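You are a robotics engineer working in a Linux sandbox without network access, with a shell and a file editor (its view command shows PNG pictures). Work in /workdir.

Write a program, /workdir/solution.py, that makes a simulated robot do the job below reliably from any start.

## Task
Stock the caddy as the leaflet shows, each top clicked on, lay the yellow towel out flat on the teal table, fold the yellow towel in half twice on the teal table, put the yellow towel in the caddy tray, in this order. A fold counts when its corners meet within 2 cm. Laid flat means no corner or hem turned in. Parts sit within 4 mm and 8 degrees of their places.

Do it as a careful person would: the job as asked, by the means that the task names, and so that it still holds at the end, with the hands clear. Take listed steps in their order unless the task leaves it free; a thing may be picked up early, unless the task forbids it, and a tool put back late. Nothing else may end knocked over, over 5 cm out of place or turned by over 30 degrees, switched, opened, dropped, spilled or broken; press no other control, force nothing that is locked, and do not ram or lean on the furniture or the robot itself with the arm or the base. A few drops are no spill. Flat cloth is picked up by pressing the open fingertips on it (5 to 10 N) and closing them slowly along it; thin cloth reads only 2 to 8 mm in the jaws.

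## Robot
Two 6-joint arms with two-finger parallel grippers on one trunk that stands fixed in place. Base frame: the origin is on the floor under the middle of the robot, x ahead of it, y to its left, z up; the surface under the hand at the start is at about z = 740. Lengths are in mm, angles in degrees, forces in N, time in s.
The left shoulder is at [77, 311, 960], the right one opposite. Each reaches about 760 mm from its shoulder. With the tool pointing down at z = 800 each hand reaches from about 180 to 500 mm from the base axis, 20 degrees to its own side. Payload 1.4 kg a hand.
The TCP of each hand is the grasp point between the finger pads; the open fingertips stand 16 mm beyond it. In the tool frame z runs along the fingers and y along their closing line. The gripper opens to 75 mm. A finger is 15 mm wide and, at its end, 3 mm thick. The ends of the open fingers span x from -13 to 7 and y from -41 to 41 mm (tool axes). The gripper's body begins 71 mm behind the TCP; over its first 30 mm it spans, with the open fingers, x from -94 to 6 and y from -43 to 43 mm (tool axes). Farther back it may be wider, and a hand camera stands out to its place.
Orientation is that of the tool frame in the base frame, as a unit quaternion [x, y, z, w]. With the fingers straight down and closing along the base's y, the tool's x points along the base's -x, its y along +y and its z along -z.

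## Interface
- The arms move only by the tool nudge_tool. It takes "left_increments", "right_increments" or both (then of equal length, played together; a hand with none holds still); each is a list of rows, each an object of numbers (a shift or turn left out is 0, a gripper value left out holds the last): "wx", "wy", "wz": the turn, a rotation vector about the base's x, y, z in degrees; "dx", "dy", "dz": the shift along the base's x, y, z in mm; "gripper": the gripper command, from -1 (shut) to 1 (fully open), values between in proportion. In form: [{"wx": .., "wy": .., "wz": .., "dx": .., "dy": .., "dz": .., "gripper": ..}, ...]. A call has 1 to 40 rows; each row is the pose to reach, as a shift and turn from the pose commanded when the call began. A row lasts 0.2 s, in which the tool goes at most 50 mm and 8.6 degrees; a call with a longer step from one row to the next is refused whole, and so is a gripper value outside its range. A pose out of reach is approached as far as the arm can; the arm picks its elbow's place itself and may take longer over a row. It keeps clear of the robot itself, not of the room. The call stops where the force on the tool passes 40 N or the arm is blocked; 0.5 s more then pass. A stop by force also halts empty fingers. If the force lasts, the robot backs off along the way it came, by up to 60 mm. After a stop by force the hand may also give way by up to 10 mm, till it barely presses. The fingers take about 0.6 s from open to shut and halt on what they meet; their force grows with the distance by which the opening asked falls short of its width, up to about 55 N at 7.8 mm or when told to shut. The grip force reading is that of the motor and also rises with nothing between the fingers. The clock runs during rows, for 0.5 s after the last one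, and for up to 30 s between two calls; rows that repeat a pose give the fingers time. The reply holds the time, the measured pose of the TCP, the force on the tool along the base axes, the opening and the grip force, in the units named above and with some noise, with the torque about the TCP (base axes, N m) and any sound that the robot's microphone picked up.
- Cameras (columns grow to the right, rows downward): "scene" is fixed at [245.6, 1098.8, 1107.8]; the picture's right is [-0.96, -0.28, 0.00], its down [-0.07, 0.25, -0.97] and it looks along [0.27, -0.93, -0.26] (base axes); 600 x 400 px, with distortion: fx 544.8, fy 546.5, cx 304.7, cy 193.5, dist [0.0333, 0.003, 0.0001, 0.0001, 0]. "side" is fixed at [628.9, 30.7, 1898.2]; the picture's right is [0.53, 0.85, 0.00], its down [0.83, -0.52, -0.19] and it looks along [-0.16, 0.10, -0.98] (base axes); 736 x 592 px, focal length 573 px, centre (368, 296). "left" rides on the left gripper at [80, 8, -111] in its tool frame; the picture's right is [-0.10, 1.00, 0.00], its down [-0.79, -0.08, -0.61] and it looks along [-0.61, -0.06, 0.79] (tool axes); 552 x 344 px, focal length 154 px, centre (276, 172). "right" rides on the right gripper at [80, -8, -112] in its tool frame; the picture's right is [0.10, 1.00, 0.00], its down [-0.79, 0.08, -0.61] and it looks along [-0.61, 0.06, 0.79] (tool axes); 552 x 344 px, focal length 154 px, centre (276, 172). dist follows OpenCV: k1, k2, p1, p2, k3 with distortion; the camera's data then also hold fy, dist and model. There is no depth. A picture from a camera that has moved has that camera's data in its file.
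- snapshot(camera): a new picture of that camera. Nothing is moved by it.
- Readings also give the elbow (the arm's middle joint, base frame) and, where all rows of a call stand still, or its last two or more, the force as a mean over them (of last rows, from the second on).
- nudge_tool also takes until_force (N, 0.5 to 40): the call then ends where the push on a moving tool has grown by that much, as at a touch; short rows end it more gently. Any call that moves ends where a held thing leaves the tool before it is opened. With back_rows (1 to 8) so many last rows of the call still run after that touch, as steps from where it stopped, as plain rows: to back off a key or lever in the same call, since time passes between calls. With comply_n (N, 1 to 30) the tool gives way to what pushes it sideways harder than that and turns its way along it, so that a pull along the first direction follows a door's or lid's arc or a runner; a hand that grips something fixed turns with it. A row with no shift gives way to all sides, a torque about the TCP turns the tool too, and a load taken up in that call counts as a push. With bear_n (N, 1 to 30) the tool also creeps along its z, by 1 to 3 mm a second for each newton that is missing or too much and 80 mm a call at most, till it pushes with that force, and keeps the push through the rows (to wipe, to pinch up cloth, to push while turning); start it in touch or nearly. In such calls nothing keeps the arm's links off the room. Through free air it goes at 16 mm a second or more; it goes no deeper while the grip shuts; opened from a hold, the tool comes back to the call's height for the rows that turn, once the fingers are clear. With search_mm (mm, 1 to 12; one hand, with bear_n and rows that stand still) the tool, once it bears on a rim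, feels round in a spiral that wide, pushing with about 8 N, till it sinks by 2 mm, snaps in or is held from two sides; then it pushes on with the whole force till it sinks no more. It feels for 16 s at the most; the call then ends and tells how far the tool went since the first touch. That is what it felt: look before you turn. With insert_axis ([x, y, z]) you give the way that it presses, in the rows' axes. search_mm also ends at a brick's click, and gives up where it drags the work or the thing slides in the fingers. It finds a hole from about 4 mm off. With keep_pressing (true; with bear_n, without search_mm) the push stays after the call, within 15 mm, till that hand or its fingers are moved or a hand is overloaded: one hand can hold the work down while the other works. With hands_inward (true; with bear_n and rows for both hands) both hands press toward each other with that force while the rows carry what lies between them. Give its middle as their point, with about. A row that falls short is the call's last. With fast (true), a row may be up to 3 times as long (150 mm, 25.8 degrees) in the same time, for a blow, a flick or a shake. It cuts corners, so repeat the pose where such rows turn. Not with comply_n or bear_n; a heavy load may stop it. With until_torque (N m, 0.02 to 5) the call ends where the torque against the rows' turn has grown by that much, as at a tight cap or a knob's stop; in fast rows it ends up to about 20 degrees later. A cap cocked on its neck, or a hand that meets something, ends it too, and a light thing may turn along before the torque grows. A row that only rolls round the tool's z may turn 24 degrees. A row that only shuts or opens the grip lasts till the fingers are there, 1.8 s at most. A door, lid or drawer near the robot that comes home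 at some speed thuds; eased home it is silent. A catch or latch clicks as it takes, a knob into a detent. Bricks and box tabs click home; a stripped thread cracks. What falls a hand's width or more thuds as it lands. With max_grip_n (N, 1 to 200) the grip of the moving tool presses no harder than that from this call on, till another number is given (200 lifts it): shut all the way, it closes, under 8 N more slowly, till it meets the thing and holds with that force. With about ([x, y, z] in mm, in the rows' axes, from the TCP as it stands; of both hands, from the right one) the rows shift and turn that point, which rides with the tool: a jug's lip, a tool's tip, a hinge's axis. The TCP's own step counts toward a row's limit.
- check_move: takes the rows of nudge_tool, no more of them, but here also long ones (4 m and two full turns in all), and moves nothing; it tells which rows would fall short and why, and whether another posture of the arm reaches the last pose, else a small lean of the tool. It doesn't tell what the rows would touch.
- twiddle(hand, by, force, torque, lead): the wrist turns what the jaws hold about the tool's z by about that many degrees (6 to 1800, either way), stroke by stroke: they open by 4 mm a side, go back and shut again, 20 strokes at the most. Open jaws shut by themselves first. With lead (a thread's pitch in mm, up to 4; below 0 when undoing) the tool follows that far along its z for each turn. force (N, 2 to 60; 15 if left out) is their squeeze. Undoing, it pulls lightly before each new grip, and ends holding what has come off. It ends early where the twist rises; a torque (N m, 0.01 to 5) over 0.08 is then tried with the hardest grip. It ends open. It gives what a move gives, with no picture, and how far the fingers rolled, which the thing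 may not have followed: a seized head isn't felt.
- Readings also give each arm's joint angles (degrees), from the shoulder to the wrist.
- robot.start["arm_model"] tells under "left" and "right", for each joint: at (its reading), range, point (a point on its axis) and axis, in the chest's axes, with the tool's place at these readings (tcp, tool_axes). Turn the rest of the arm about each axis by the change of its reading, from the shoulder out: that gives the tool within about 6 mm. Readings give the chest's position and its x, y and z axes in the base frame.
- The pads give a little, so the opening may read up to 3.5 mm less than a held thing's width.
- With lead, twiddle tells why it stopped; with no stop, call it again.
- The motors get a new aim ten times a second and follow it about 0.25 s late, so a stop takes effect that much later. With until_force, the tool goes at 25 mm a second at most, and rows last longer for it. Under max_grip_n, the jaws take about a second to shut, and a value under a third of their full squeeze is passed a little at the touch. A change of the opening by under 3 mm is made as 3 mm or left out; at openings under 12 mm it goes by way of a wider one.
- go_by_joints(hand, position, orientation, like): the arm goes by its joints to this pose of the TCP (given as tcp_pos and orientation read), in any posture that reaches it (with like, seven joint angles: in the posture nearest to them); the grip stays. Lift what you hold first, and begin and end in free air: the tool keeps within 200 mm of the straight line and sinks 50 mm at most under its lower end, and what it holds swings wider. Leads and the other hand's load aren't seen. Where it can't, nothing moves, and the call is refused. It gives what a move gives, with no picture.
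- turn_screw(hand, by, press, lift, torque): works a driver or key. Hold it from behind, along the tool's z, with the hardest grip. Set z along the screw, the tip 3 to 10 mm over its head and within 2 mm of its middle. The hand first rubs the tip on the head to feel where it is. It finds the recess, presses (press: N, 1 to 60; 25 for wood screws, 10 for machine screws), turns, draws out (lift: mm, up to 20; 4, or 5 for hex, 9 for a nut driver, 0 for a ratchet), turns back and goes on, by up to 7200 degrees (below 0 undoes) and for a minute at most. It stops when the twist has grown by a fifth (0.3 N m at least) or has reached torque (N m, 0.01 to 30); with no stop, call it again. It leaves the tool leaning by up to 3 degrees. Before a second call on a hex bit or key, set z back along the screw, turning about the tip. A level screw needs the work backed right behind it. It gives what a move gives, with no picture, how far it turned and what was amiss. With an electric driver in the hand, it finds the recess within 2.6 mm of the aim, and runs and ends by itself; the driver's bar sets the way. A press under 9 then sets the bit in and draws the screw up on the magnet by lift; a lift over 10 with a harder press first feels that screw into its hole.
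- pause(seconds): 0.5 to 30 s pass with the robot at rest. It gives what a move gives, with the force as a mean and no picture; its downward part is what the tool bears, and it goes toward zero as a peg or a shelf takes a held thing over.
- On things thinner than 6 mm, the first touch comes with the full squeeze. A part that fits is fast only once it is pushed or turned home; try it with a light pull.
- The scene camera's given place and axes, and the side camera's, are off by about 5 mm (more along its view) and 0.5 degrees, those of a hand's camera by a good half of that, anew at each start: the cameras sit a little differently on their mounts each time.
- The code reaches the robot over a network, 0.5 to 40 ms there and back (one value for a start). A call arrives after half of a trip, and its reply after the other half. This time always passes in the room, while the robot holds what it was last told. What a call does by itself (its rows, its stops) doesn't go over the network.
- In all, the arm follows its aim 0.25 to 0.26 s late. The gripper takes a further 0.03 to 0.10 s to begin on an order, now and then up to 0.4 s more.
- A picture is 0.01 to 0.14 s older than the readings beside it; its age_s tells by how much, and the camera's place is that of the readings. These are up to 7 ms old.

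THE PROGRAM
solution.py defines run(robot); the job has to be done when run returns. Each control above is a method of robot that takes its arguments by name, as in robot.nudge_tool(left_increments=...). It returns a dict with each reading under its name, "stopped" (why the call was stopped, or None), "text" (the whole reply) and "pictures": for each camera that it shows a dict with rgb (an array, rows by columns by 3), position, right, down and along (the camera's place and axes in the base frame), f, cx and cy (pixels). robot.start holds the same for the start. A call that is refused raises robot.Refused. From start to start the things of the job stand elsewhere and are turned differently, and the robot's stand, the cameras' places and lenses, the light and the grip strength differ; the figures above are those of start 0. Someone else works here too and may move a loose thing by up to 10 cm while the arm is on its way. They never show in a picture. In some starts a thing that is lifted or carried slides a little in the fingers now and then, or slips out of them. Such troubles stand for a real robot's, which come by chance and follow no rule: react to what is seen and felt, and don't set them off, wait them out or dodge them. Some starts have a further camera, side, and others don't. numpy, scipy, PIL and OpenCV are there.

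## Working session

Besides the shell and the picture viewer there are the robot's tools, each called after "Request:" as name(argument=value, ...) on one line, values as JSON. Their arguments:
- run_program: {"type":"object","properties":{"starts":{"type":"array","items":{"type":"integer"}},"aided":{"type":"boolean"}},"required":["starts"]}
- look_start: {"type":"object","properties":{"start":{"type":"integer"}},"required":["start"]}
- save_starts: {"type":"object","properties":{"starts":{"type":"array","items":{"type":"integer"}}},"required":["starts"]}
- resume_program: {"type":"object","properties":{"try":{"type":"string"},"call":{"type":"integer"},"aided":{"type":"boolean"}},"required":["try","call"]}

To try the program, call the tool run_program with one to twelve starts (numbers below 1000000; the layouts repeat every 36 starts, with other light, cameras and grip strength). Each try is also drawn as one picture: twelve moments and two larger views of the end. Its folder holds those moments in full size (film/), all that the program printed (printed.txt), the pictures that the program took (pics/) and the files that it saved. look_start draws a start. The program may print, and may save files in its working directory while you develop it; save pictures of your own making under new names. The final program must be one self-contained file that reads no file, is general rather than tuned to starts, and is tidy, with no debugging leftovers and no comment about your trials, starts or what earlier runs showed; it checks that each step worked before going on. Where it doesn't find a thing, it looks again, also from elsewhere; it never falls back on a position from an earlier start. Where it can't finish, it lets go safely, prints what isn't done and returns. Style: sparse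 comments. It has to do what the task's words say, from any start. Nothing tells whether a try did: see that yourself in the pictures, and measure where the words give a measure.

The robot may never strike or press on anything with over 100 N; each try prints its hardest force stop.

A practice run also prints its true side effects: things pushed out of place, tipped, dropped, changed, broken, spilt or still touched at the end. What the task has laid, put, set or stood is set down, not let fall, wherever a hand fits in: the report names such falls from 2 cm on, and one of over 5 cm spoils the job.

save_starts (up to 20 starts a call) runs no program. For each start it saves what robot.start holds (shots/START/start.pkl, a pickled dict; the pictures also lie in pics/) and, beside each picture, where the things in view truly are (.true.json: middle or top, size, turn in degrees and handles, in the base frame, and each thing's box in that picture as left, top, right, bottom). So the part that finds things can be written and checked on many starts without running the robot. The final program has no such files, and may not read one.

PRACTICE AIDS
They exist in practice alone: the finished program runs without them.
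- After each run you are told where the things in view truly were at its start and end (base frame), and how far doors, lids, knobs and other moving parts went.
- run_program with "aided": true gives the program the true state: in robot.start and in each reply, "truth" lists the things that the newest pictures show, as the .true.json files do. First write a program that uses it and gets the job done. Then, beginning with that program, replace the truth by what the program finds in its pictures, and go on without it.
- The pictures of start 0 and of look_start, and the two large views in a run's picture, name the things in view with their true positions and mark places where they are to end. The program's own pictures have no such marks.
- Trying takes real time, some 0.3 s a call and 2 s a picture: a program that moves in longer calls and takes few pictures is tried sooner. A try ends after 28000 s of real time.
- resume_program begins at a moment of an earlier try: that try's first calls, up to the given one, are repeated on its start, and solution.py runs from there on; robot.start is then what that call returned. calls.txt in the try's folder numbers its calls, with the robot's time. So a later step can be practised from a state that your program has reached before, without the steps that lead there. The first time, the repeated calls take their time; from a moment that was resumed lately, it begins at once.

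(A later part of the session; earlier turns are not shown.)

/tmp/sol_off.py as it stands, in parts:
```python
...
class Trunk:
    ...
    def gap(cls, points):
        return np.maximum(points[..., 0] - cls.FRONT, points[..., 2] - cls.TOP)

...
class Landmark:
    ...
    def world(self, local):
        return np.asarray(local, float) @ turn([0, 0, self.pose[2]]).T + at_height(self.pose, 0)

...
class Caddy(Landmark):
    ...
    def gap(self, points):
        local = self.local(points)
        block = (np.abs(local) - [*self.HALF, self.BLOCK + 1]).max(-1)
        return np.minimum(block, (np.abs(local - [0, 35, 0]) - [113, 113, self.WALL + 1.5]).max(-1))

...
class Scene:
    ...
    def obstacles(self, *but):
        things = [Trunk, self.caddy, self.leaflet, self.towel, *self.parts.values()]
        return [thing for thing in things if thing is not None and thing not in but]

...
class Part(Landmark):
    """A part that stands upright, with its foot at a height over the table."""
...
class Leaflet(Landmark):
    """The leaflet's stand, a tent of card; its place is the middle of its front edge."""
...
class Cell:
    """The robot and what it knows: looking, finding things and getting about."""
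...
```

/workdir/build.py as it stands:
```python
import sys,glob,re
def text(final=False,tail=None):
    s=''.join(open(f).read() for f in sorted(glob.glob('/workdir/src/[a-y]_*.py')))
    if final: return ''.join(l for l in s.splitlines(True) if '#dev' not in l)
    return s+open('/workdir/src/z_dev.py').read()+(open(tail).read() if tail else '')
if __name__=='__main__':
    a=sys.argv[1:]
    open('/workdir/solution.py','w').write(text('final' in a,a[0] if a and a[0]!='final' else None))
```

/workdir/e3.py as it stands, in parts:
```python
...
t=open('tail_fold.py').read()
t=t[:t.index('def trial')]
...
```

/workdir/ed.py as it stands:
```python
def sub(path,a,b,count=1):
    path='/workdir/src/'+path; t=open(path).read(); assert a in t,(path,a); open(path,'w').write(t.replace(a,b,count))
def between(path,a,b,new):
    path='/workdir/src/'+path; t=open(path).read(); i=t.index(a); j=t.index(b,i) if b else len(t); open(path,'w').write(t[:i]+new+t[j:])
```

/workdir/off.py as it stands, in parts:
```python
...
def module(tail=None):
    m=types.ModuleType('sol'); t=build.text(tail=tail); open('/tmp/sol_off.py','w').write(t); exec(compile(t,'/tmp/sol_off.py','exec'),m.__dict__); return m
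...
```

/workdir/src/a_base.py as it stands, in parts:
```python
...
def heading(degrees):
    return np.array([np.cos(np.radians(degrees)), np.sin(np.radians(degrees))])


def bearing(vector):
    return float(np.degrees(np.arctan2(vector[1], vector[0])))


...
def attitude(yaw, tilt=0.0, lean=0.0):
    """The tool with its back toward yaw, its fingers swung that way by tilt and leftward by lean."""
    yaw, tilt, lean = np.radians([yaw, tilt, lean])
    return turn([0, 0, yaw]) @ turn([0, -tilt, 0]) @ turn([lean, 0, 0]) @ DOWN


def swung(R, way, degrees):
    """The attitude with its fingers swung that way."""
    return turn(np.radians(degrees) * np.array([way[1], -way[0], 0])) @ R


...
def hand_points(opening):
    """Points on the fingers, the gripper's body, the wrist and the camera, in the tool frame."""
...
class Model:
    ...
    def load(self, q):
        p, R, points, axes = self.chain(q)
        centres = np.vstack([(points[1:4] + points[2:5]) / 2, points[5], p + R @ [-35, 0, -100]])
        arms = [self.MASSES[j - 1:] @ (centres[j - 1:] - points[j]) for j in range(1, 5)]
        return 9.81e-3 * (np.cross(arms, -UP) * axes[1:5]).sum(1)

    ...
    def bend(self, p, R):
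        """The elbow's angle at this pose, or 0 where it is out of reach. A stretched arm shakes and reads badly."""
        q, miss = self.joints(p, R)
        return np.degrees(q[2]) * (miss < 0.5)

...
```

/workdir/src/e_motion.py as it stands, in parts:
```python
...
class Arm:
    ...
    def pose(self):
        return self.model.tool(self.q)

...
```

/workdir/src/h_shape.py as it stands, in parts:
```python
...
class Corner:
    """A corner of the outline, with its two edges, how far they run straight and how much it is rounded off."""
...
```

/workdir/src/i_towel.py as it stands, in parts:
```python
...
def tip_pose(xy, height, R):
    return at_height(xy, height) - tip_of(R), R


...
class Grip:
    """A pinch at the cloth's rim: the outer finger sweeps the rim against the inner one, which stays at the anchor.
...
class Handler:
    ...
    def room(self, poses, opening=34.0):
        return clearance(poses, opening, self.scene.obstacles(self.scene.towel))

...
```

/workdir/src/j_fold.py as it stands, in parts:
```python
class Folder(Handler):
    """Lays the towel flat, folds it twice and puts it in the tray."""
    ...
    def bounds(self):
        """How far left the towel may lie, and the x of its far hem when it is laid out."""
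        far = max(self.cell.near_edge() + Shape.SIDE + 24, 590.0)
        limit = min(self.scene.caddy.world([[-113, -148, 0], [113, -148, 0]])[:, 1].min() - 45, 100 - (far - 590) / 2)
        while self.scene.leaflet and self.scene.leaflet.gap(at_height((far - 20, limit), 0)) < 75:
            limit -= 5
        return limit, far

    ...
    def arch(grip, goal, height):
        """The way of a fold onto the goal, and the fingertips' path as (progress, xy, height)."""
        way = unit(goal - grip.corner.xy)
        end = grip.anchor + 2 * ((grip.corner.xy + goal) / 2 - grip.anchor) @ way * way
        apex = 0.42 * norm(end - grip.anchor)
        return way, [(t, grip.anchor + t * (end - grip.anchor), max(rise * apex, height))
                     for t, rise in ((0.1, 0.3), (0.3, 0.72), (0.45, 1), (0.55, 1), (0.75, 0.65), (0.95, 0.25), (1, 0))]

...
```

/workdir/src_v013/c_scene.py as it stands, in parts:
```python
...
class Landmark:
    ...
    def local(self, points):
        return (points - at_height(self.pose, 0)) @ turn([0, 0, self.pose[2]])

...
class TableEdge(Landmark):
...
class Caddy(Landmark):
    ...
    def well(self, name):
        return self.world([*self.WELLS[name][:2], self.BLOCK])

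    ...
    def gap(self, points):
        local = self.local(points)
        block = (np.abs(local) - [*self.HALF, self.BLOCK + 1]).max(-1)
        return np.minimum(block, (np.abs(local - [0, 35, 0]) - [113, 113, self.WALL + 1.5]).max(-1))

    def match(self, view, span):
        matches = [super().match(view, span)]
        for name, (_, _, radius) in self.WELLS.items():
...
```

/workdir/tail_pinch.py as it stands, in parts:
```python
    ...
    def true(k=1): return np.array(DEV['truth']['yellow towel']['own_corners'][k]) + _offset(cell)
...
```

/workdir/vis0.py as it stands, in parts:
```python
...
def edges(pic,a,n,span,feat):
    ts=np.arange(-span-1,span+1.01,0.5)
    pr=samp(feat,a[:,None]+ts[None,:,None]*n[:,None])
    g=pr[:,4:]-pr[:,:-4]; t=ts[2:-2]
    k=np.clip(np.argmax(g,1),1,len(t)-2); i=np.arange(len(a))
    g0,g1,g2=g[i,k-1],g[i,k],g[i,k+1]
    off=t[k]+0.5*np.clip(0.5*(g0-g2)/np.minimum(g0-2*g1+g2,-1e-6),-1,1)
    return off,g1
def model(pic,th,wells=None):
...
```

View /workdir/v/a.png

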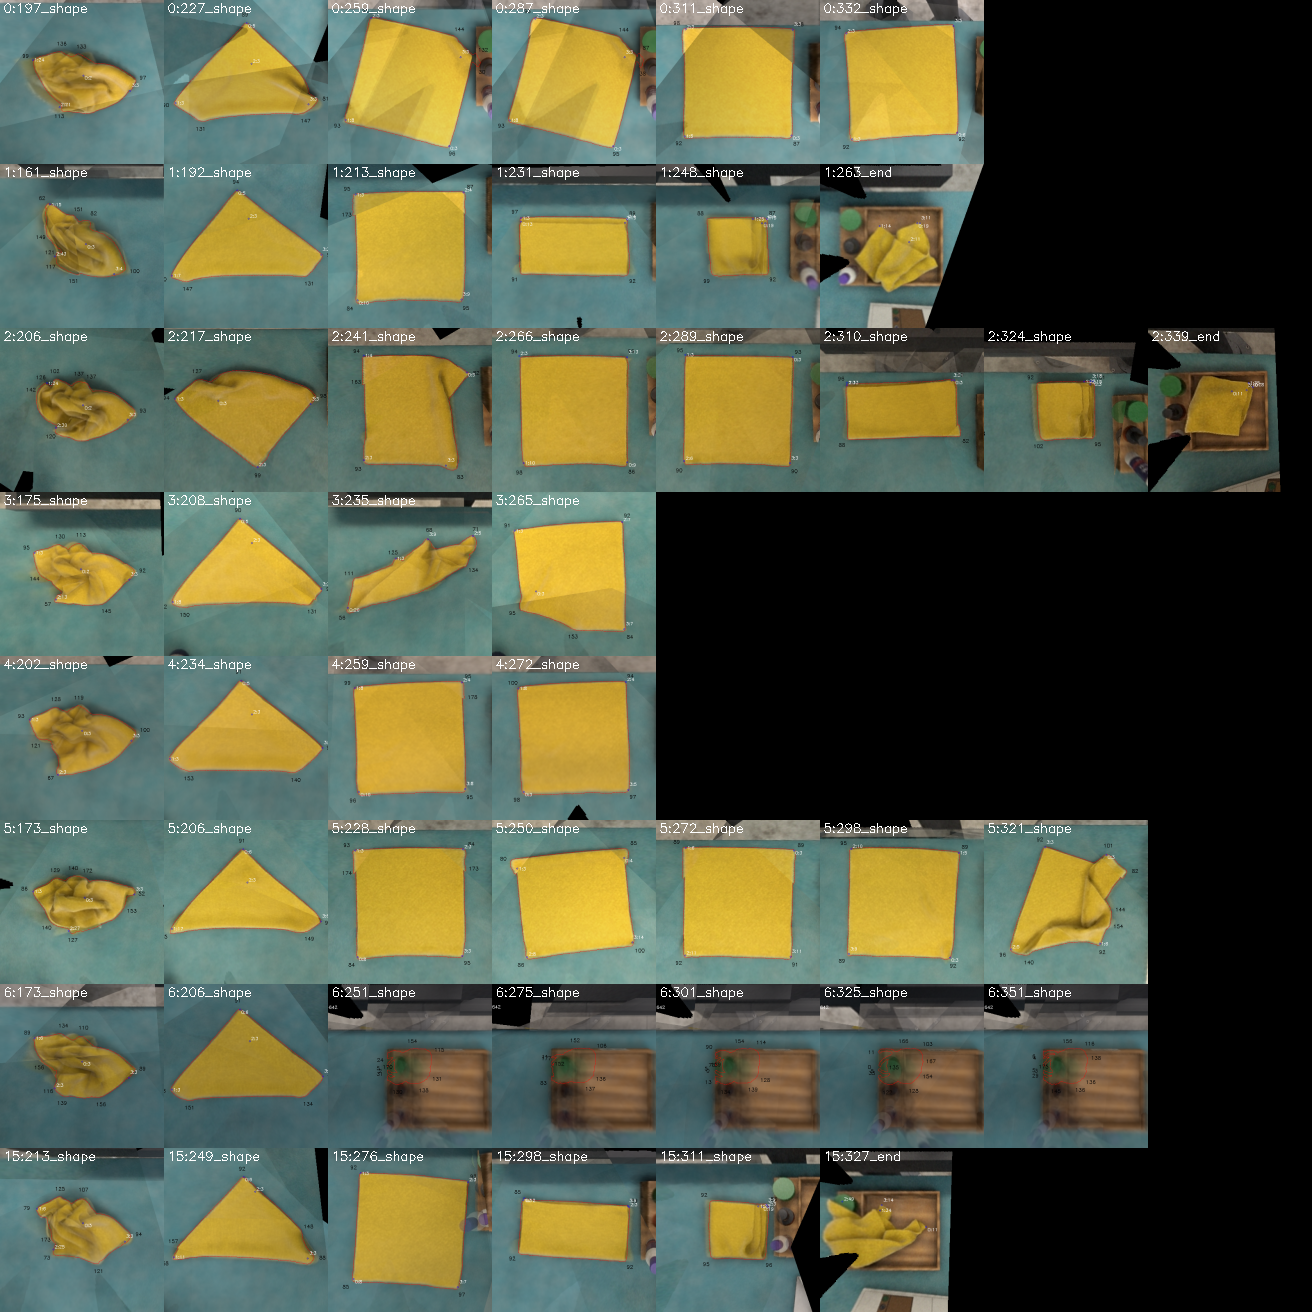

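```bash
cd /workdir; cat off.py; cat t18.py | head -50; ls shots/0; python3 - <<'E'
import json
d=json.load(open('/workdir/shots/0/pics/000_side.true.json')) if 0 else None
import glob
for f in glob.glob('/workdir/shots/0/**/*.true.json',recursive=True): 
    d=json.load(open(f)); print(f,[ (t['name']) for t in (d if isinstance(d,list) else d.get('things',[]))])
E
```

```text
import os; os.environ['OMP_NUM_THREADS']='1'; os.environ['OPENBLAS_NUM_THREADS']='1'
import build,types,pickle,sys,numpy as np,cv2
def module(tail=None):
    m=types.ModuleType('sol'); t=build.text(tail=tail); open('/tmp/sol_off.py','w').write(t); exec(compile(t,'/tmp/sol_off.py','exec'),m.__dict__); return m
def calls(run):
    out=[]
    with open(f'/workdir/runs/{run}/calls.pkl','rb') as f:
        while True:
            try: out.append(pickle.load(f))
            except Exception: break
    return out
def decode(r):
    r=dict(r); r['pictures']={k:dict(p,rgb=cv2.imdecode(p['rgb'],1)) for k,p in r.get('pictures',{}).items()}; return r
class End(BaseException): pass
class Replay:
    class Refused(Exception): pass
    def __init__(s,run,m,stop=None):
        s.c=calls(run); s.m=m; s.start=decode(s.c[0][2]); s.i=0; s.stop=stop or len(s.c); m.DEV['n']=0; s.see(s.start)
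    def see(s,r):
        if 'truth' in r: s.m.DEV['truth']={t['name']:t for t in r['truth']}
        s.m.DEV['time']=r.get('time',s.m.DEV['time'])
    def __getattr__(s,name):
        def call(**a):
            s.i+=1; s.m.DEV['n']=s.i
            if s.i>=min(s.stop+1,len(s.c)): raise End('end')
            n,aa,r=s.c[s.i]
            if n!=name or aa.get('camera')!=a.get('camera'): raise End(f'diverged at {s.i}: {n} vs {name}')
            if 'refused' in r: raise s.Refused(r['refused'])
            s.see(r); return decode(r)
        return call
from off import *; import time
m=module()
for st in (0,2,3,4,15,18,20,22,24,27,28,32):
    c=m.Cell(Replay(f'007_start{st}',m)); m.note=lambda *a:None; c.survey(); S=m.Stocker(c); t=time.time(); out=[]
    class Stop(Exception): pass
    def pick(arm,part,R): out.append('%s:relay %s t%d'%(part.name,arm.side[0],round(np.degrees(np.arccos(-R[2,2]))))); return True
    def sd(arm,xy,R): c.scene.parts[name]=m.Part(name,xy)
    S.pick=pick; S.set_down=sd
    for b,tp in S.PAIRS:
        for name,base in((b,None),(tp,b)):
            for k in range(3):
                pl=S.plan_direct(c.scene.parts[name],base)
                if pl: break
                try: S.relay(c.scene.parts[name])
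                except m.Failure as e: out.append(str(e)); break
            g=S.goal(name,base)[0]; c.scene.parts[name]=m.Part(name,g,g[2]-740)
            if pl: out.append('%s t%d y%d>%d'%(name[:3],round(np.degrees(np.arccos(-pl[1][2,2]))),m.bearing(pl[1][:,1])-90,m.bearing(pl[2][:,1])-90))
    print(st,'%.0fs'%(time.time()-t),' | '.join(out))
pics
start.pkl
/workdir/shots/0/pics/000_side.true.json ['wax tin', 'wax applicator', 'polish bottle', 'wax tin lid', 'polish cap', 'applicator grip', 'yellow towel', 'teal table', 'caddy tray', 'waxing caddy']
/workdir/shots/0/pics/000_scene.true.json ['wax tin', 'wax applicator', 'polish bottle', 'wax tin lid', 'polish cap', 'applicator grip', 'yellow towel', 'teal table', 'caddy tray', 'waxing caddy']
/workdir/shots/0/pics/000_right.true.json ['wax tin', 'wax applicator', 'polish bottle', 'wax tin lid', 'polish cap', 'applicator grip', 'yellow towel', 'teal table', 'caddy tray', 'waxing caddy']
/workdir/shots/0/pics/000_left.true.json ['wax tin', 'wax applicator', 'polish bottle', 'wax tin lid', 'polish cap', 'applicator grip', 'yellow towel', 'teal table', 'caddy tray', 'waxing caddy']
```

```bash
cd /workdir; grep -h "survey caddy" runs/00[5-9]_start*/notes.txt runs/01[0-3]_start*/notes.txt | sed 's/.*caddy \(\[[^]]*\]\).*leaflet \(\[[^]]*\]\|None\).*/\1 \2/' | sort -u | awk 'NR%2==0' | head -50; python3 - <<'E'
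import json
for s in range(36):
    d=json.load(open(f'/workdir/shots/{s}/pics/000_scene.true.json')); d=d if isinstance(d,list) else d['things']
    t={x['name']:x for x in d}
    print(s,[round(v) for v in t['waxing caddy']['centre'][:2]],end='; ')
print(); print(t['teal table']); print(t['yellow towel']); print(t['caddy tray'])
E
```

```text
[305.9 304.3   0. ] [570.  435.   -0.1]
[314.3 154.3   0. ] [520. 265.   0.]
[316.7 355.9   0. ] [535. 375.   0.]
[316.9 356.3   0. ] [535. 375.   0.]
[319.5 307.4   0. ] [500. 455.  -0.]
[319.7 306.7   0. ] [500. 455.  -0.]
[359.7 355.   -0. ] [630.  460.    0.1]
[363.4 305.7  -0. ] [570. 425.   0.]
[365.  155.8  -0. ] [585.  245.    0.3]
[367.1 355.   -0. ] [525. 510.   0.]
[367.7 206.5  -0. ] [575.  300.    0.1]
[371.1 351.6  -0. ] [555. 510.   0.]
[377.9 253.4  -0. ] [655.  370.   -0.1]
[406.  255.9  -0. ] [675.  305.    0.2]
[409.5 409.6  -0. ] [610.  495.    0.1]
[410.1 409.9  -0. ] [610.  495.    0.1]
[416.1 305.6  -0. ] [630.  460.   -0.1]
[416.4 305.5  -0. ] [630.  460.   -0.1]
[417.7 354.    0. ] [685. 375.   0.]
[422.  304.7   0. ] [670.  425.    0.2]
[422.7 152.7  -0. ] [695.  220.    0.2]
[428.1 305.2   0. ] [625.  395.   -0.1]
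[466.1 305.4   0. ] [650.  395.    0.1]
[466.9 305.3  -0. ] [650.  395.    0.1]
[467.6 357.5   0. ] [655.  365.    0.1]
[467.9 357.5   0. ] [655.  365.    0.1]
0 [420, 305]; 1 [320, 305]; 2 [370, 155]; 3 [320, 355]; 4 [470, 305]; 5 [370, 355]; 6 [370, 255]; 7 [370, 355]; 8 [420, 305]; 9 [370, 255]; 10 [370, 355]; 11 [370, 305]; 12 [370, 205]; 13 [320, 205]; 14 [420, 305]; 15 [320, 155]; 16 [320, 255]; 17 [370, 205]; 18 [420, 405]; 19 [420, 305]; 20 [320, 405]; 21 [420, 305]; 22 [420, 155]; 23 [320, 305]; 24 [420, 305]; 25 [370, 305]; 26 [420, 305]; 27 [470, 355]; 28 [470, 355]; 29 [420, 305]; 30 [320, 305]; 31 [320, 255]; 32 [420, 255]; 33 [420, 205]; 34 [370, 355]; 35 [420, 355]; 
{'name': 'teal table', 'top': [591.0, 50.0, 740.0], 'size': [1390.0, 676.0], 'yaw': -90.0}
{'name': 'yellow towel', 'centre': [523.0, -221.0, 762.0], 'corners': [[418.0, -327.0, 751.0], [512.0, -333.0, 758.0], [615.0, -138.0, 743.0], [577.0, -70.0, 750.0]], 'top_z': 806.0, 'own_corners': [[528.0, -207.0, 743.0], [418.0, -327.0, 751.0], [547.0, -302.0, 760.0], [599.0, -101.0, 743.0]], 'lies_open': 0.3, 'box': [306, 142, 382, 183]}
{'name': 'caddy tray', 'top': [420.0, 390.0, 748.0], 'size': [206.0, 206.0], 'yaw': -90.0}
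```

```bash
cd /workdir; cat > geo.py <<'E'
from off import *
import json
m=module(); m.note=lambda *a:None
class Fake:
    class Refused(Exception): pass
    def __init__(s,st): s.start=pickle.load(open(f'/workdir/shots/{st}/start.pkl','rb'))
def folder(cx,cy,st=0,back=160):
    c=m.Cell(Fake(st)); s=c.scene; s.caddy=m.Caddy((cx,cy)); s.leaflet=m.Leaflet((cx+back,cy+80))
    s.edges['near']=m.TableEdge((cx-169,0),(-1,0),1300)
    for n,f in (('bottle',11),('applicator',11),('tin',11),('cap',95),('grip',39),('lid',40)):
        base={'cap':'bottle','grip':'applicator','lid':'tin'}.get(n,n); s.parts[n]=m.Part(n,s.caddy.well(base),f)
    return m.Folder(c)
LAY=[(320,155),(320,305),(320,405),(370,155),(370,355),(420,155),(420,305),(420,405),(470,305),(470,355)]
def side(xy,inward):
    b=m.bearing(inward); return m.Corner(np.array(xy,float),(m.heading(b-89),m.heading(b+89)),(80,80))
E
python3 - <<'E'
import sys; sys.path.insert(0,'/workdir')
from ed import *
sub('c_scene.py','''        block = (np.abs(local) - [*self.HALF, self.BLOCK + 1]).max(-1)
        return np.minimum(block, (np.abs(local - [0, 35, 0]) - [113, 113, self.WALL + 1.5]).max(-1))
''','''        block = (np.abs(local) - [*self.HALF, self.BLOCK + 1]).max(-1)
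        aside = np.abs(local - self.TRAY)[..., :2].max(-1)
        solid = np.minimum(block, np.maximum(aside - 113, local[..., 2] - self.WALL - 1.5))
        return np.maximum(solid, np.minimum(102 - aside, local[..., 2] - self.FLOOR))
''')
E
cat > t30.py <<'E'
from geo import *
for cx,cy in LAY:
    h=folder(cx,cy); limit,far=h.bounds(); xm=far-328+84
    print('caddy',cx,cy,'limit',limit,'far',far)
    for y in (0,-40,-80,-120,-160):
        if y>limit: continue
        out=[]
        for tilt in (0,10,20):
            g=m.Grip(side((xm,y-330),(0,1)),0,tilt,30,(7,14)); way,path=h.arch(g,np.array([xm,y+10]),13)
            poses=[m.tip_pose(xy,hh,g.attitude(14-min(1.2*t,1)*(42+14))) for t,xy,hh in path]
            b=[h.right.model.bend(*p) for p in poses]
            out.append('R t%d %3d/%3d rm %3d'%(tilt,min(b),max(b),h.room(poses)))
        for tilt in (0,10,20):
            g=m.Grip(side((xm-18,y),(0,-1)),0,tilt,50,(14,42)); poses=[g.pose(),g.pose(0,0)]
            out.append('L t%d %3d %3d rm %3d'%(tilt,*[h.left.model.bend(*p) for p in poses],h.room(poses)))
        print('  y',y,' | '.join(out))
E
python3 t30.py
```

```text
caddy 320 155 limit -53.0 far 590.0
  y -80 R t0  57/115 rm   0 | R t10  69/124 rm   6 | R t20  81/136 rm   2 | L t0  76  99 rm   0 | L t10  86 108 rm  12 | L t20  95 116 rm  15
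  y -120 R t0  72/113 rm  10 | R t10  82/123 rm  17 | R t20  93/134 rm  26 | L t0  61  90 rm  18 | L t10  73  99 rm  17 | L t20  83 106 rm  15
  y -160 R t0  83/112 rm  29 | R t10  93/122 rm  28 | R t20 104/133 rm  26 | L t0  39  78 rm  18 | L t10  56  88 rm  17 | L t20  68  96 rm  15
caddy 320 305 limit 100.0 far 590.0
  y 0 R t0   0/118 rm  27 | R t10   0/128 rm  23 | R t20   0/139 rm  26 | L t0  96 113 rm  18 | L t10 106 123 rm  17 | L t20 115 131 rm  15
  y -40 R t0   0/117 rm  29 | R t10  51/127 rm  28 | R t20  65/138 rm  26 | L t0  87 107 rm  18 | L t10  96 116 rm  17 | L t20 106 124 rm  15
  y -80 R t0  57/115 rm  29 | R t10  69/124 rm  28 | R t20  81/136 rm  26 | L t0  76  99 rm  18 | L t10  86 108 rm  17 | L t20  95 116 rm  15
  y -120 R t0  72/113 rm  29 | R t10  82/123 rm  28 | R t20  93/134 rm  26 | L t0  61  90 rm  18 | L t10  73  99 rm  17 | L t20  83 106 rm  15
  y -160 R t0  83/112 rm  29 | R t10  93/122 rm  28 | R t20 104/133 rm  26 | L t0  39  78 rm  18 | L t10  56  88 rm  17 | L t20  68  96 rm  15
caddy 320 405 limit 100.0 far 590.0
  y 0 R t0   0/118 rm  29 | R t10   0/128 rm  28 | R t20   0/139 rm  26 | L t0  96 113 rm  18 | L t10 106 123 rm  17 | L t20 115 131 rm  15
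  y -40 R t0   0/117 rm  29 | R t10  51/127 rm  28 | R t20  65/138 rm  26 | L t0  87 107 rm  18 | L t10  96 116 rm  17 | L t20 106 124 rm  15
  y -80 R t0  57/115 rm  29 | R t10  69/124 rm  28 | R t20  81/136 rm  26 | L t0  76  99 rm  18 | L t10  86 108 rm  17 | L t20  95 116 rm  15
  y -120 R t0  72/113 rm  29 | R t10  82/123 rm  28 | R t20  93/134 rm  26 | L t0  61  90 rm  18 | L t10  73  99 rm  17 | L t20  83 106 rm  15
  y -160 R t0  83/112 rm  29 | R t10  93/122 rm  28 | R t20 104/133 rm  26 | L t0  39  78 rm  18 | L t10  56  88 rm  17 | L t20  68  96 rm  15
caddy 370 155 limit -53.0 far 590.0
  y -80 R t0  57/115 rm  13 | R t10  69/124 rm  12 | R t20  81/136 rm  12 | L t0  76  99 rm  10 | L t10  86 108 rm  17 | L t20  95 116 rm  15
  y -120 R t0  72/113 rm  15 | R t10  82/123 rm  27 | R t20  93/134 rm  26 | L t0  61  90 rm  18 | L t10  73  99 rm  17 | L t20  83 106 rm  15
  y -160 R t0  83/112 rm  29 | R t10  93/122 rm  28 | R t20 104/133 rm  26 | L t0  39  78 rm  18 | L t10  56  88 rm  17 | L t20  68  96 rm  15
caddy 370 355 limit 100.0 far 590.0
  y 0 R t0   0/118 rm  29 | R t10   0/128 rm  28 | R t20   0/139 rm  26 | L t0  96 113 rm  18 | L t10 106 123 rm  17 | L t20 115 131 rm  15
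  y -40 R t0   0/117 rm  29 | R t10  51/127 rm  28 | R t20  65/138 rm  26 | L t0  87 107 rm  18 | L t10  96 116 rm  17 | L t20 106 124 rm  15
  y -80 R t0  57/115 rm  29 | R t10  69/124 rm  28 | R t20  81/136 rm  26 | L t0  76  99 rm  18 | L t10  86 108 rm  17 | L t20  95 116 rm  15
  y -120 R t0  72/113 rm  29 | R t10  82/123 rm  28 | R t20  93/134 rm  26 | L t0  61  90 rm  18 | L t10  73  99 rm  17 | L t20  83 106 rm  15
  y -160 R t0  83/112 rm  29 | R t10  93/122 rm  28 | R t20 104/133 rm  26 | L t0  39  78 rm  18 | L t10  56  88 rm  17 | L t20  68  96 rm  15
caddy 420 155 limit -53.0 far 607.0
  y -80 R t0   0/110 rm   9 | R t10  63/120 rm  10 | R t20  77/132 rm   9 | L t0  70  95 rm  18 | L t10  82 104 rm  17 | L t20  92 112 rm  15
  y -120 R t0  66/109 rm  24 | R t10  78/119 rm  28 | R t20  90/130 rm  26 | L t0  55  85 rm  18 | L t10  68  95 rm  17 | L t20  80 103 rm  15
  y -160 R t0  78/108 rm  29 | R t10  89/118 rm  28 | R t20 101/129 rm  26 | L t0  25  73 rm  18 | L t10  50  84 rm  17 | L t20  64  93 rm  15
caddy 420 305 limit 91.5 far 607.0
  y 0 R t0   0/113 rm  29 | R t10   0/123 rm  28 | R t20   0/135 rm  26 | L t0  92 109 rm  18 | L t10 102 119 rm  17 | L t20 111 127 rm  15
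  y -40 R t0   0/112 rm  29 | R t10   0/122 rm  28 | R t20  61/134 rm  26 | L t0  82 103 rm  18 | L t10  92 112 rm  17 | L t20 102 120 rm  15
  y -80 R t0   0/110 rm  29 | R t10  63/120 rm  28 | R t20  77/132 rm  26 | L t0  70  95 rm  18 | L t10  82 104 rm  17 | L t20  92 112 rm  15
  y -120 R t0  66/109 rm  29 | R t10  78/119 rm  28 | R t20  90/130 rm  26 | L t0  55  85 rm  18 | L t10  68  95 rm  17 | L t20  80 103 rm  15
  y -160 R t0  78/108 rm  29 | R t10  89/118 rm  28 | R t20 101/129 rm  26 | L t0  25  73 rm  18 | L t10  50  84 rm  17 | L t20  64  93 rm  15
caddy 420 405 limit 91.5 far 607.0
  y 0 R t0   0/113 rm  29 | R t10   0/123 rm  28 | R t20   0/135 rm  26 | L t0  92 109 rm  18 | L t10 102 119 rm  17 | L t20 111 127 rm  15
  y -40 R t0   0/112 rm  29 | R t10   0/122 rm  28 | R t20  61/134 rm  26 | L t0  82 103 rm  18 | L t10  92 112 rm  17 | L t20 102 120 rm  15
  y -80 R t0   0/110 rm  29 | R t10  63/120 rm  28 | R t20  77/132 rm  26 | L t0  70  95 rm  18 | L t10  82 104 rm  17 | L t20  92 112 rm  15
  y -120 R t0  66/109 rm  29 | R t10  78/119 rm  28 | R t20  90/130 rm  26 | L t0  55  85 rm  18 | L t10  68  95 rm  17 | L t20  80 103 rm  15
  y -160 R t0  78/108 rm  29 | R t10  89/118 rm  28 | R t20 101/129 rm  26 | L t0  25  73 rm  18 | L t10  50  84 rm  17 | L t20  64  93 rm  15
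caddy 470 305 limit 66.5 far 657.0
  y 0 R t0   0/ 98 rm  29 | R t10   0/109 rm  28 | R t20   0/122 rm  26 | L t0  76  95 rm  18 | L t10  89 106 rm  17 | L t20 100 116 rm  15
  y -40 R t0   0/ 97 rm  29 | R t10   0/109 rm  28 | R t20  41/121 rm  26 | L t0  66  88 rm  18 | L t10  79 100 rm  17 | L t20  91 110 rm  15
  y -80 R t0   0/ 95 rm  29 | R t10  42/106 rm  28 | R t20  63/119 rm  26 | L t0  50  80 rm  18 | L t10  67  92 rm  17 | L t20  80 102 rm  15
  y -120 R t0   0/ 94 rm  29 | R t10  61/105 rm  28 | R t20  78/118 rm  26 | L t0  13  69 rm  18 | L t10  50  82 rm  17 | L t20  67  92 rm  15
  y -160 R t0  59/ 93 rm  29 | R t10  74/104 rm  28 | R t20  89/117 rm  26 | L t0   0  55 rm  18 | L t10   0  70 rm  17 | L t20  48  81 rm  15
caddy 470 355 limit 66.5 far 657.0
  y 0 R t0   0/ 98 rm  29 | R t10   0/109 rm  28 | R t20   0/122 rm  26 | L t0  76  95 rm  18 | L t10  89 106 rm  17 | L t20 100 116 rm  15
  y -40 R t0   0/ 97 rm  29 | R t10   0/109 rm  28 | R t20  41/121 rm  26 | L t0  66  88 rm  18 | L t10  79 100 rm  17 | L t20  91 110 rm  15
  y -80 R t0   0/ 95 rm  29 | R t10  42/106 rm  28 | R t20  63/119 rm  26 | L t0  50  80 rm  18 | L t10  67  92 rm  17 | L t20  80 102 rm  15
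  y -120 R t0   0/ 94 rm  29 | R t10  61/105 rm  28 | R t20  78/118 rm  26 | L t0  13  69 rm  18 | L t10  50  82 rm  17 | L t20  67  92 rm  15
  y -160 R t0  59/ 93 rm  29 | R t10  74/104 rm  28 | R t20  89/117 rm  26 | L t0   0  55 rm  18 | L t10   0  70 rm  17 | L t20  48  81 rm  15
```

```bash
cd /workdir; cat > t31.py <<'E'
from geo import *
PATH=[(-78,215,0),(-78,145,0),(-44,134,10),(-8,112,25),(18,82,38),(34,48,42),(42,22,42)]
for cx,cy in LAY:
    h=folder(cx,cy); tray=h.scene.caddy.world(m.Caddy.TRAY)[:2]; out=[]
    for name,b in (('+y',90),('-x',180),('+x',0)):
        d=m.heading(b)
        for tilt in (0,10,20):
            poses=[m.tip_pose(tray+s*d-18*m.heading(b-90),z,m.swung(m.attitude(b-90,tilt),-d,lean)) for s,z,lean in PATH]
            p,R=poses[-1]; poses.append((p+32*np.r_[d,1.0],R))
            bend=[h.left.model.bend(*p) for p in poses]
            out.append('%s t%d %3d %3d %3d rm%3d'%(name,tilt,*bend[:2],min(bend[2:]),h.room(poses)))
    print(cx,cy,' | '.join(out))
E
python3 t31.py
```

```text
320 155 +y t0  89 102 114 rm  0 | +y t10  96 110 122 rm  0 | +y t20 105 118 131 rm  0 | -x t0  87 100   0 rm-14 | -x t10  82  96   0 rm-20 | -x t20   0  90   0 rm-24 | +x t0 115 129   0 rm-20 | +x t10 118 132   0 rm-23 | +x t20 121 135   0 rm-25
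320 305 +y t0 103 116  96 rm  0 | +y t10 110 124 104 rm  0 | +y t20 119 133 112 rm  0 | -x t0  88 101   0 rm-14 | -x t10  88 102   0 rm-20 | -x t20  89 102   0 rm-24 | +x t0 122 137   0 rm-20 | +x t10 120 135   0 rm-23 | +x t20 117 132   0 rm-25
320 405 +y t0 102 115   0 rm  0 | +y t10 109 123  74 rm  0 | +y t20 118 132  84 rm  0 | -x t0  78  92 113 rm-14 | -x t10  82  96 117 rm-20 | -x t20  86 100   0 rm-24 | +x t0   0   0   0 rm-20 | +x t10   0   0   0 rm-23 | +x t20   0   0   0 rm-25
370 155 +y t0  75  89 101 rm  0 | +y t10  85  99 110 rm  0 | +y t20  96 109 121 rm  0 | -x t0  70  85   0 rm  0 | -x t10   0  80   0 rm  0 | -x t20   0  74   0 rm  0 | +x t0 107 120   0 rm-20 | +x t10 109 123   0 rm-23 | +x t20 112 126   0 rm-25
370 355 +y t0  91 104  68 rm  0 | +y t10 100 113  79 rm  0 | +y t20 110 124  90 rm  0 | -x t0  67  82 107 rm  0 | -x t10  70  85   0 rm  0 | -x t20  72  87   0 rm  0 | +x t0 112 126   0 rm-20 | +x t10 109 122   0 rm-23 | +x t20   0   0   0 rm-25
420 155 +y t0   0  73  86 rm  0 | +y t10  71  85  97 rm  0 | +y t20  85  98 110 rm  0 | -x t0   0  65  96 rm  0 | -x t10   0  60   0 rm  0 | -x t20   0   0   0 rm  0 | +x t0  97 110   0 rm-20 | +x t10  99 112   0 rm-23 | +x t20 102 115   0 rm-25
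420 305 +y t0  74  88  65 rm  0 | +y t10  86  99  79 rm  0 | +y t20  99 112  92 rm  0 | -x t0   0  67  97 rm  0 | -x t10   0  68  98 rm  0 | -x t20   0  68   0 rm  0 | +x t0 104 117   0 rm-20 | +x t10 101 115   0 rm-23 | +x t20  99 112   0 rm-25
420 405 +y t0  73  87   0 rm  0 | +y t10  85  98   0 rm  0 | +y t20  98 111  59 rm  0 | -x t0   0  54  88 rm  0 | -x t10   0  60  92 rm  0 | -x t20   0  65  96 rm  0 | +x t0  98 112   0 rm-20 | +x t10   0   0   0 rm-23 | +x t20   0   0   0 rm-25
470 305 +y t0   0  70   0 rm  0 | +y t10  69  84  60 rm  0 | +y t20  85  99  79 rm  0 | -x t0   0   0  81 rm  0 | -x t10   0  37  82 rm  0 | -x t20   0  38  82 rm  0 | +x t0  91 104   0 rm-20 | +x t10  89 102   0 rm-23 | +x t20  86 100   0 rm-25
470 355 +y t0   0  71   0 rm  0 | +y t10  70  84   0 rm  0 | +y t20  86  99  63 rm  0 | -x t0   0   0  77 rm  0 | -x t10   0   0  80 rm  0 | -x t20   0  38  82 rm  0 | +x t0  90 103   0 rm-20 | +x t10  86  99   0 rm-23 | +x t20   0  95   0 rm-25
```

```bash
cd /workdir; cat > /tmp/t.py <<'E'
import sys; sys.path.insert(0,'/workdir')
from geo import *
PATH=[(-78,215,0),(-78,145,0),(-44,134,10),(-8,112,25),(18,82,38),(34,48,42),(42,22,42)]
h=folder(370,305); tray=h.scene.caddy.world(m.Caddy.TRAY)[:2]; d=m.heading(90)
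for s,z,lean in PATH:
    p,R=m.tip_pose(tray+s*d-18*m.heading(0),z,m.swung(m.attitude(0,0),-d,lean))
    pts=p+m.hand_points(34)@R.T
    print(s,z,[(type(o).__name__,round(o.gap(pts).min())) for o in h.scene.obstacles()], h.scene.caddy.local(pts[np.argmin(h.scene.caddy.gap(pts))]))
E
python3 /tmp/t.py
```

```text
-78 215 [('type', 188), ('Caddy', 185), ('Leaflet', 178), ('Part', 107), ('Part', 166), ('Part', 164), ('Part', 101), ('Part', 149), ('Part', 163)] [-11.5 -60.  215. ]
-78 145 [('type', 118), ('Caddy', 115), ('Leaflet', 154), ('Part', 63), ('Part', 96), ('Part', 94), ('Part', 63), ('Part', 79), ('Part', 93)] [-11.5 -60.  145. ]
-44 134 [('type', 102), ('Caddy', 101), ('Leaflet', 148), ('Part', 76), ('Part', 88), ('Part', 86), ('Part', 80), ('Part', 72), ('Part', 85)] [-11.5  10.7 130.5]
-8 112 [('type', 94), ('Caddy', 78), ('Leaflet', 135), ('Part', 110), ('Part', 98), ('Part', 105), ('Part', 119), ('Part', 108), ('Part', 102)] [-24.5  42.4 104.8]
18 82 [('type', 94), ('Caddy', 53), ('Leaflet', 119), ('Part', 152), ('Part', 127), ('Part', 132), ('Part', 161), ('Part', 136), ('Part', 128)] [ 2.5 84.2 83. ]
34 48 [('type', 94), ('Caddy', 27), ('Leaflet', 106), ('Part', 167), ('Part', 144), ('Part', 148), ('Part', 176), ('Part', 153), ('Part', 144)] [-11.5  83.9  34.6]
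42 22 [('type', 94), ('Caddy', 1), ('Leaflet', 97), ('Part', 174), ('Part', 152), ('Part', 156), ('Part', 183), ('Part', 161), ('Part', 152)] [-11.5  91.9   8.6]
```

```bash
cd /workdir; cat > t31.py <<'E'
from geo import *
for cx,cy in LAY:
    h=folder(cx,cy); limit,far=h.bounds(); xm=far-328+84
    tray=h.scene.caddy.world(m.Caddy.TRAY)[:2]; g=m.Grip(side((xm-18,min(-130,cy-283)),(0,-1)),0,22,50,(14,42))
    d=m.heading(90); a=g.anchor; o=tray-78*d-18*m.heading(0)
    path=[(a,0,14),(a,0,42),(a,70,42),(a,150,35),(a+30*d,215,30),(a+70*d,275,25),((a+70*d+o)/2,275,15),(o,275,10),(o,275,0),(o,215,0),(o,145,0),(o+120*d,22,42),(o+150*d,55,42),(o+150*d,115,42)]
    print(cx,cy,[int(h.left.model.bend(*m.tip_pose(xy,z,g.attitude(l)))) for xy,z,l in path])
E
python3 t31.py
```

```text
320 155 [71, 105, 105, 91, 81, 70, 85, 99, 92, 107, 120, 151, 145, 140]
320 305 [71, 105, 105, 91, 81, 70, 97, 107, 106, 121, 135, 123, 115, 111]
320 405 [71, 105, 105, 91, 81, 70, 102, 103, 105, 120, 134, 96, 86, 82]
370 155 [71, 105, 105, 91, 81, 70, 80, 91, 83, 98, 111, 140, 135, 131]
370 355 [71, 105, 105, 91, 81, 70, 95, 97, 98, 112, 126, 102, 93, 89]
420 155 [67, 102, 102, 87, 78, 66, 73, 79, 71, 87, 100, 128, 124, 120]
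420 305 [67, 102, 102, 87, 78, 66, 86, 88, 86, 101, 114, 104, 96, 92]
420 405 [67, 102, 102, 87, 78, 66, 91, 83, 85, 100, 113, 76, 64, 59]
470 305 [52, 91, 91, 76, 65, 51, 73, 74, 72, 88, 101, 91, 83, 78]
470 355 [52, 91, 91, 76, 65, 51, 76, 73, 73, 89, 102, 78, 67, 62]
```

```bash
cd /workdir; grep -h "caddy support" runs/01[0-3]_start*/notes.txt | awk '{r=$6/($7+1e-9); if (r<0.4 && $7>11) print}' | head; grep -il "moved\|someone" runs/*/printed.txt | head -3; cat runs/013_start5/printed.txt | tail -5; cat runs/013_start5/calls.txt | tail -3
```

```text
[138 188s 363r] caddy support 13 33
runs/011_start12/printed.txt
runs/011_start15/printed.txt
Not done: the towel does not lie flat
343 568.0 s nudge_tool
344 570.4 s nudge_tool
345 572.7 s nudge_tool
```

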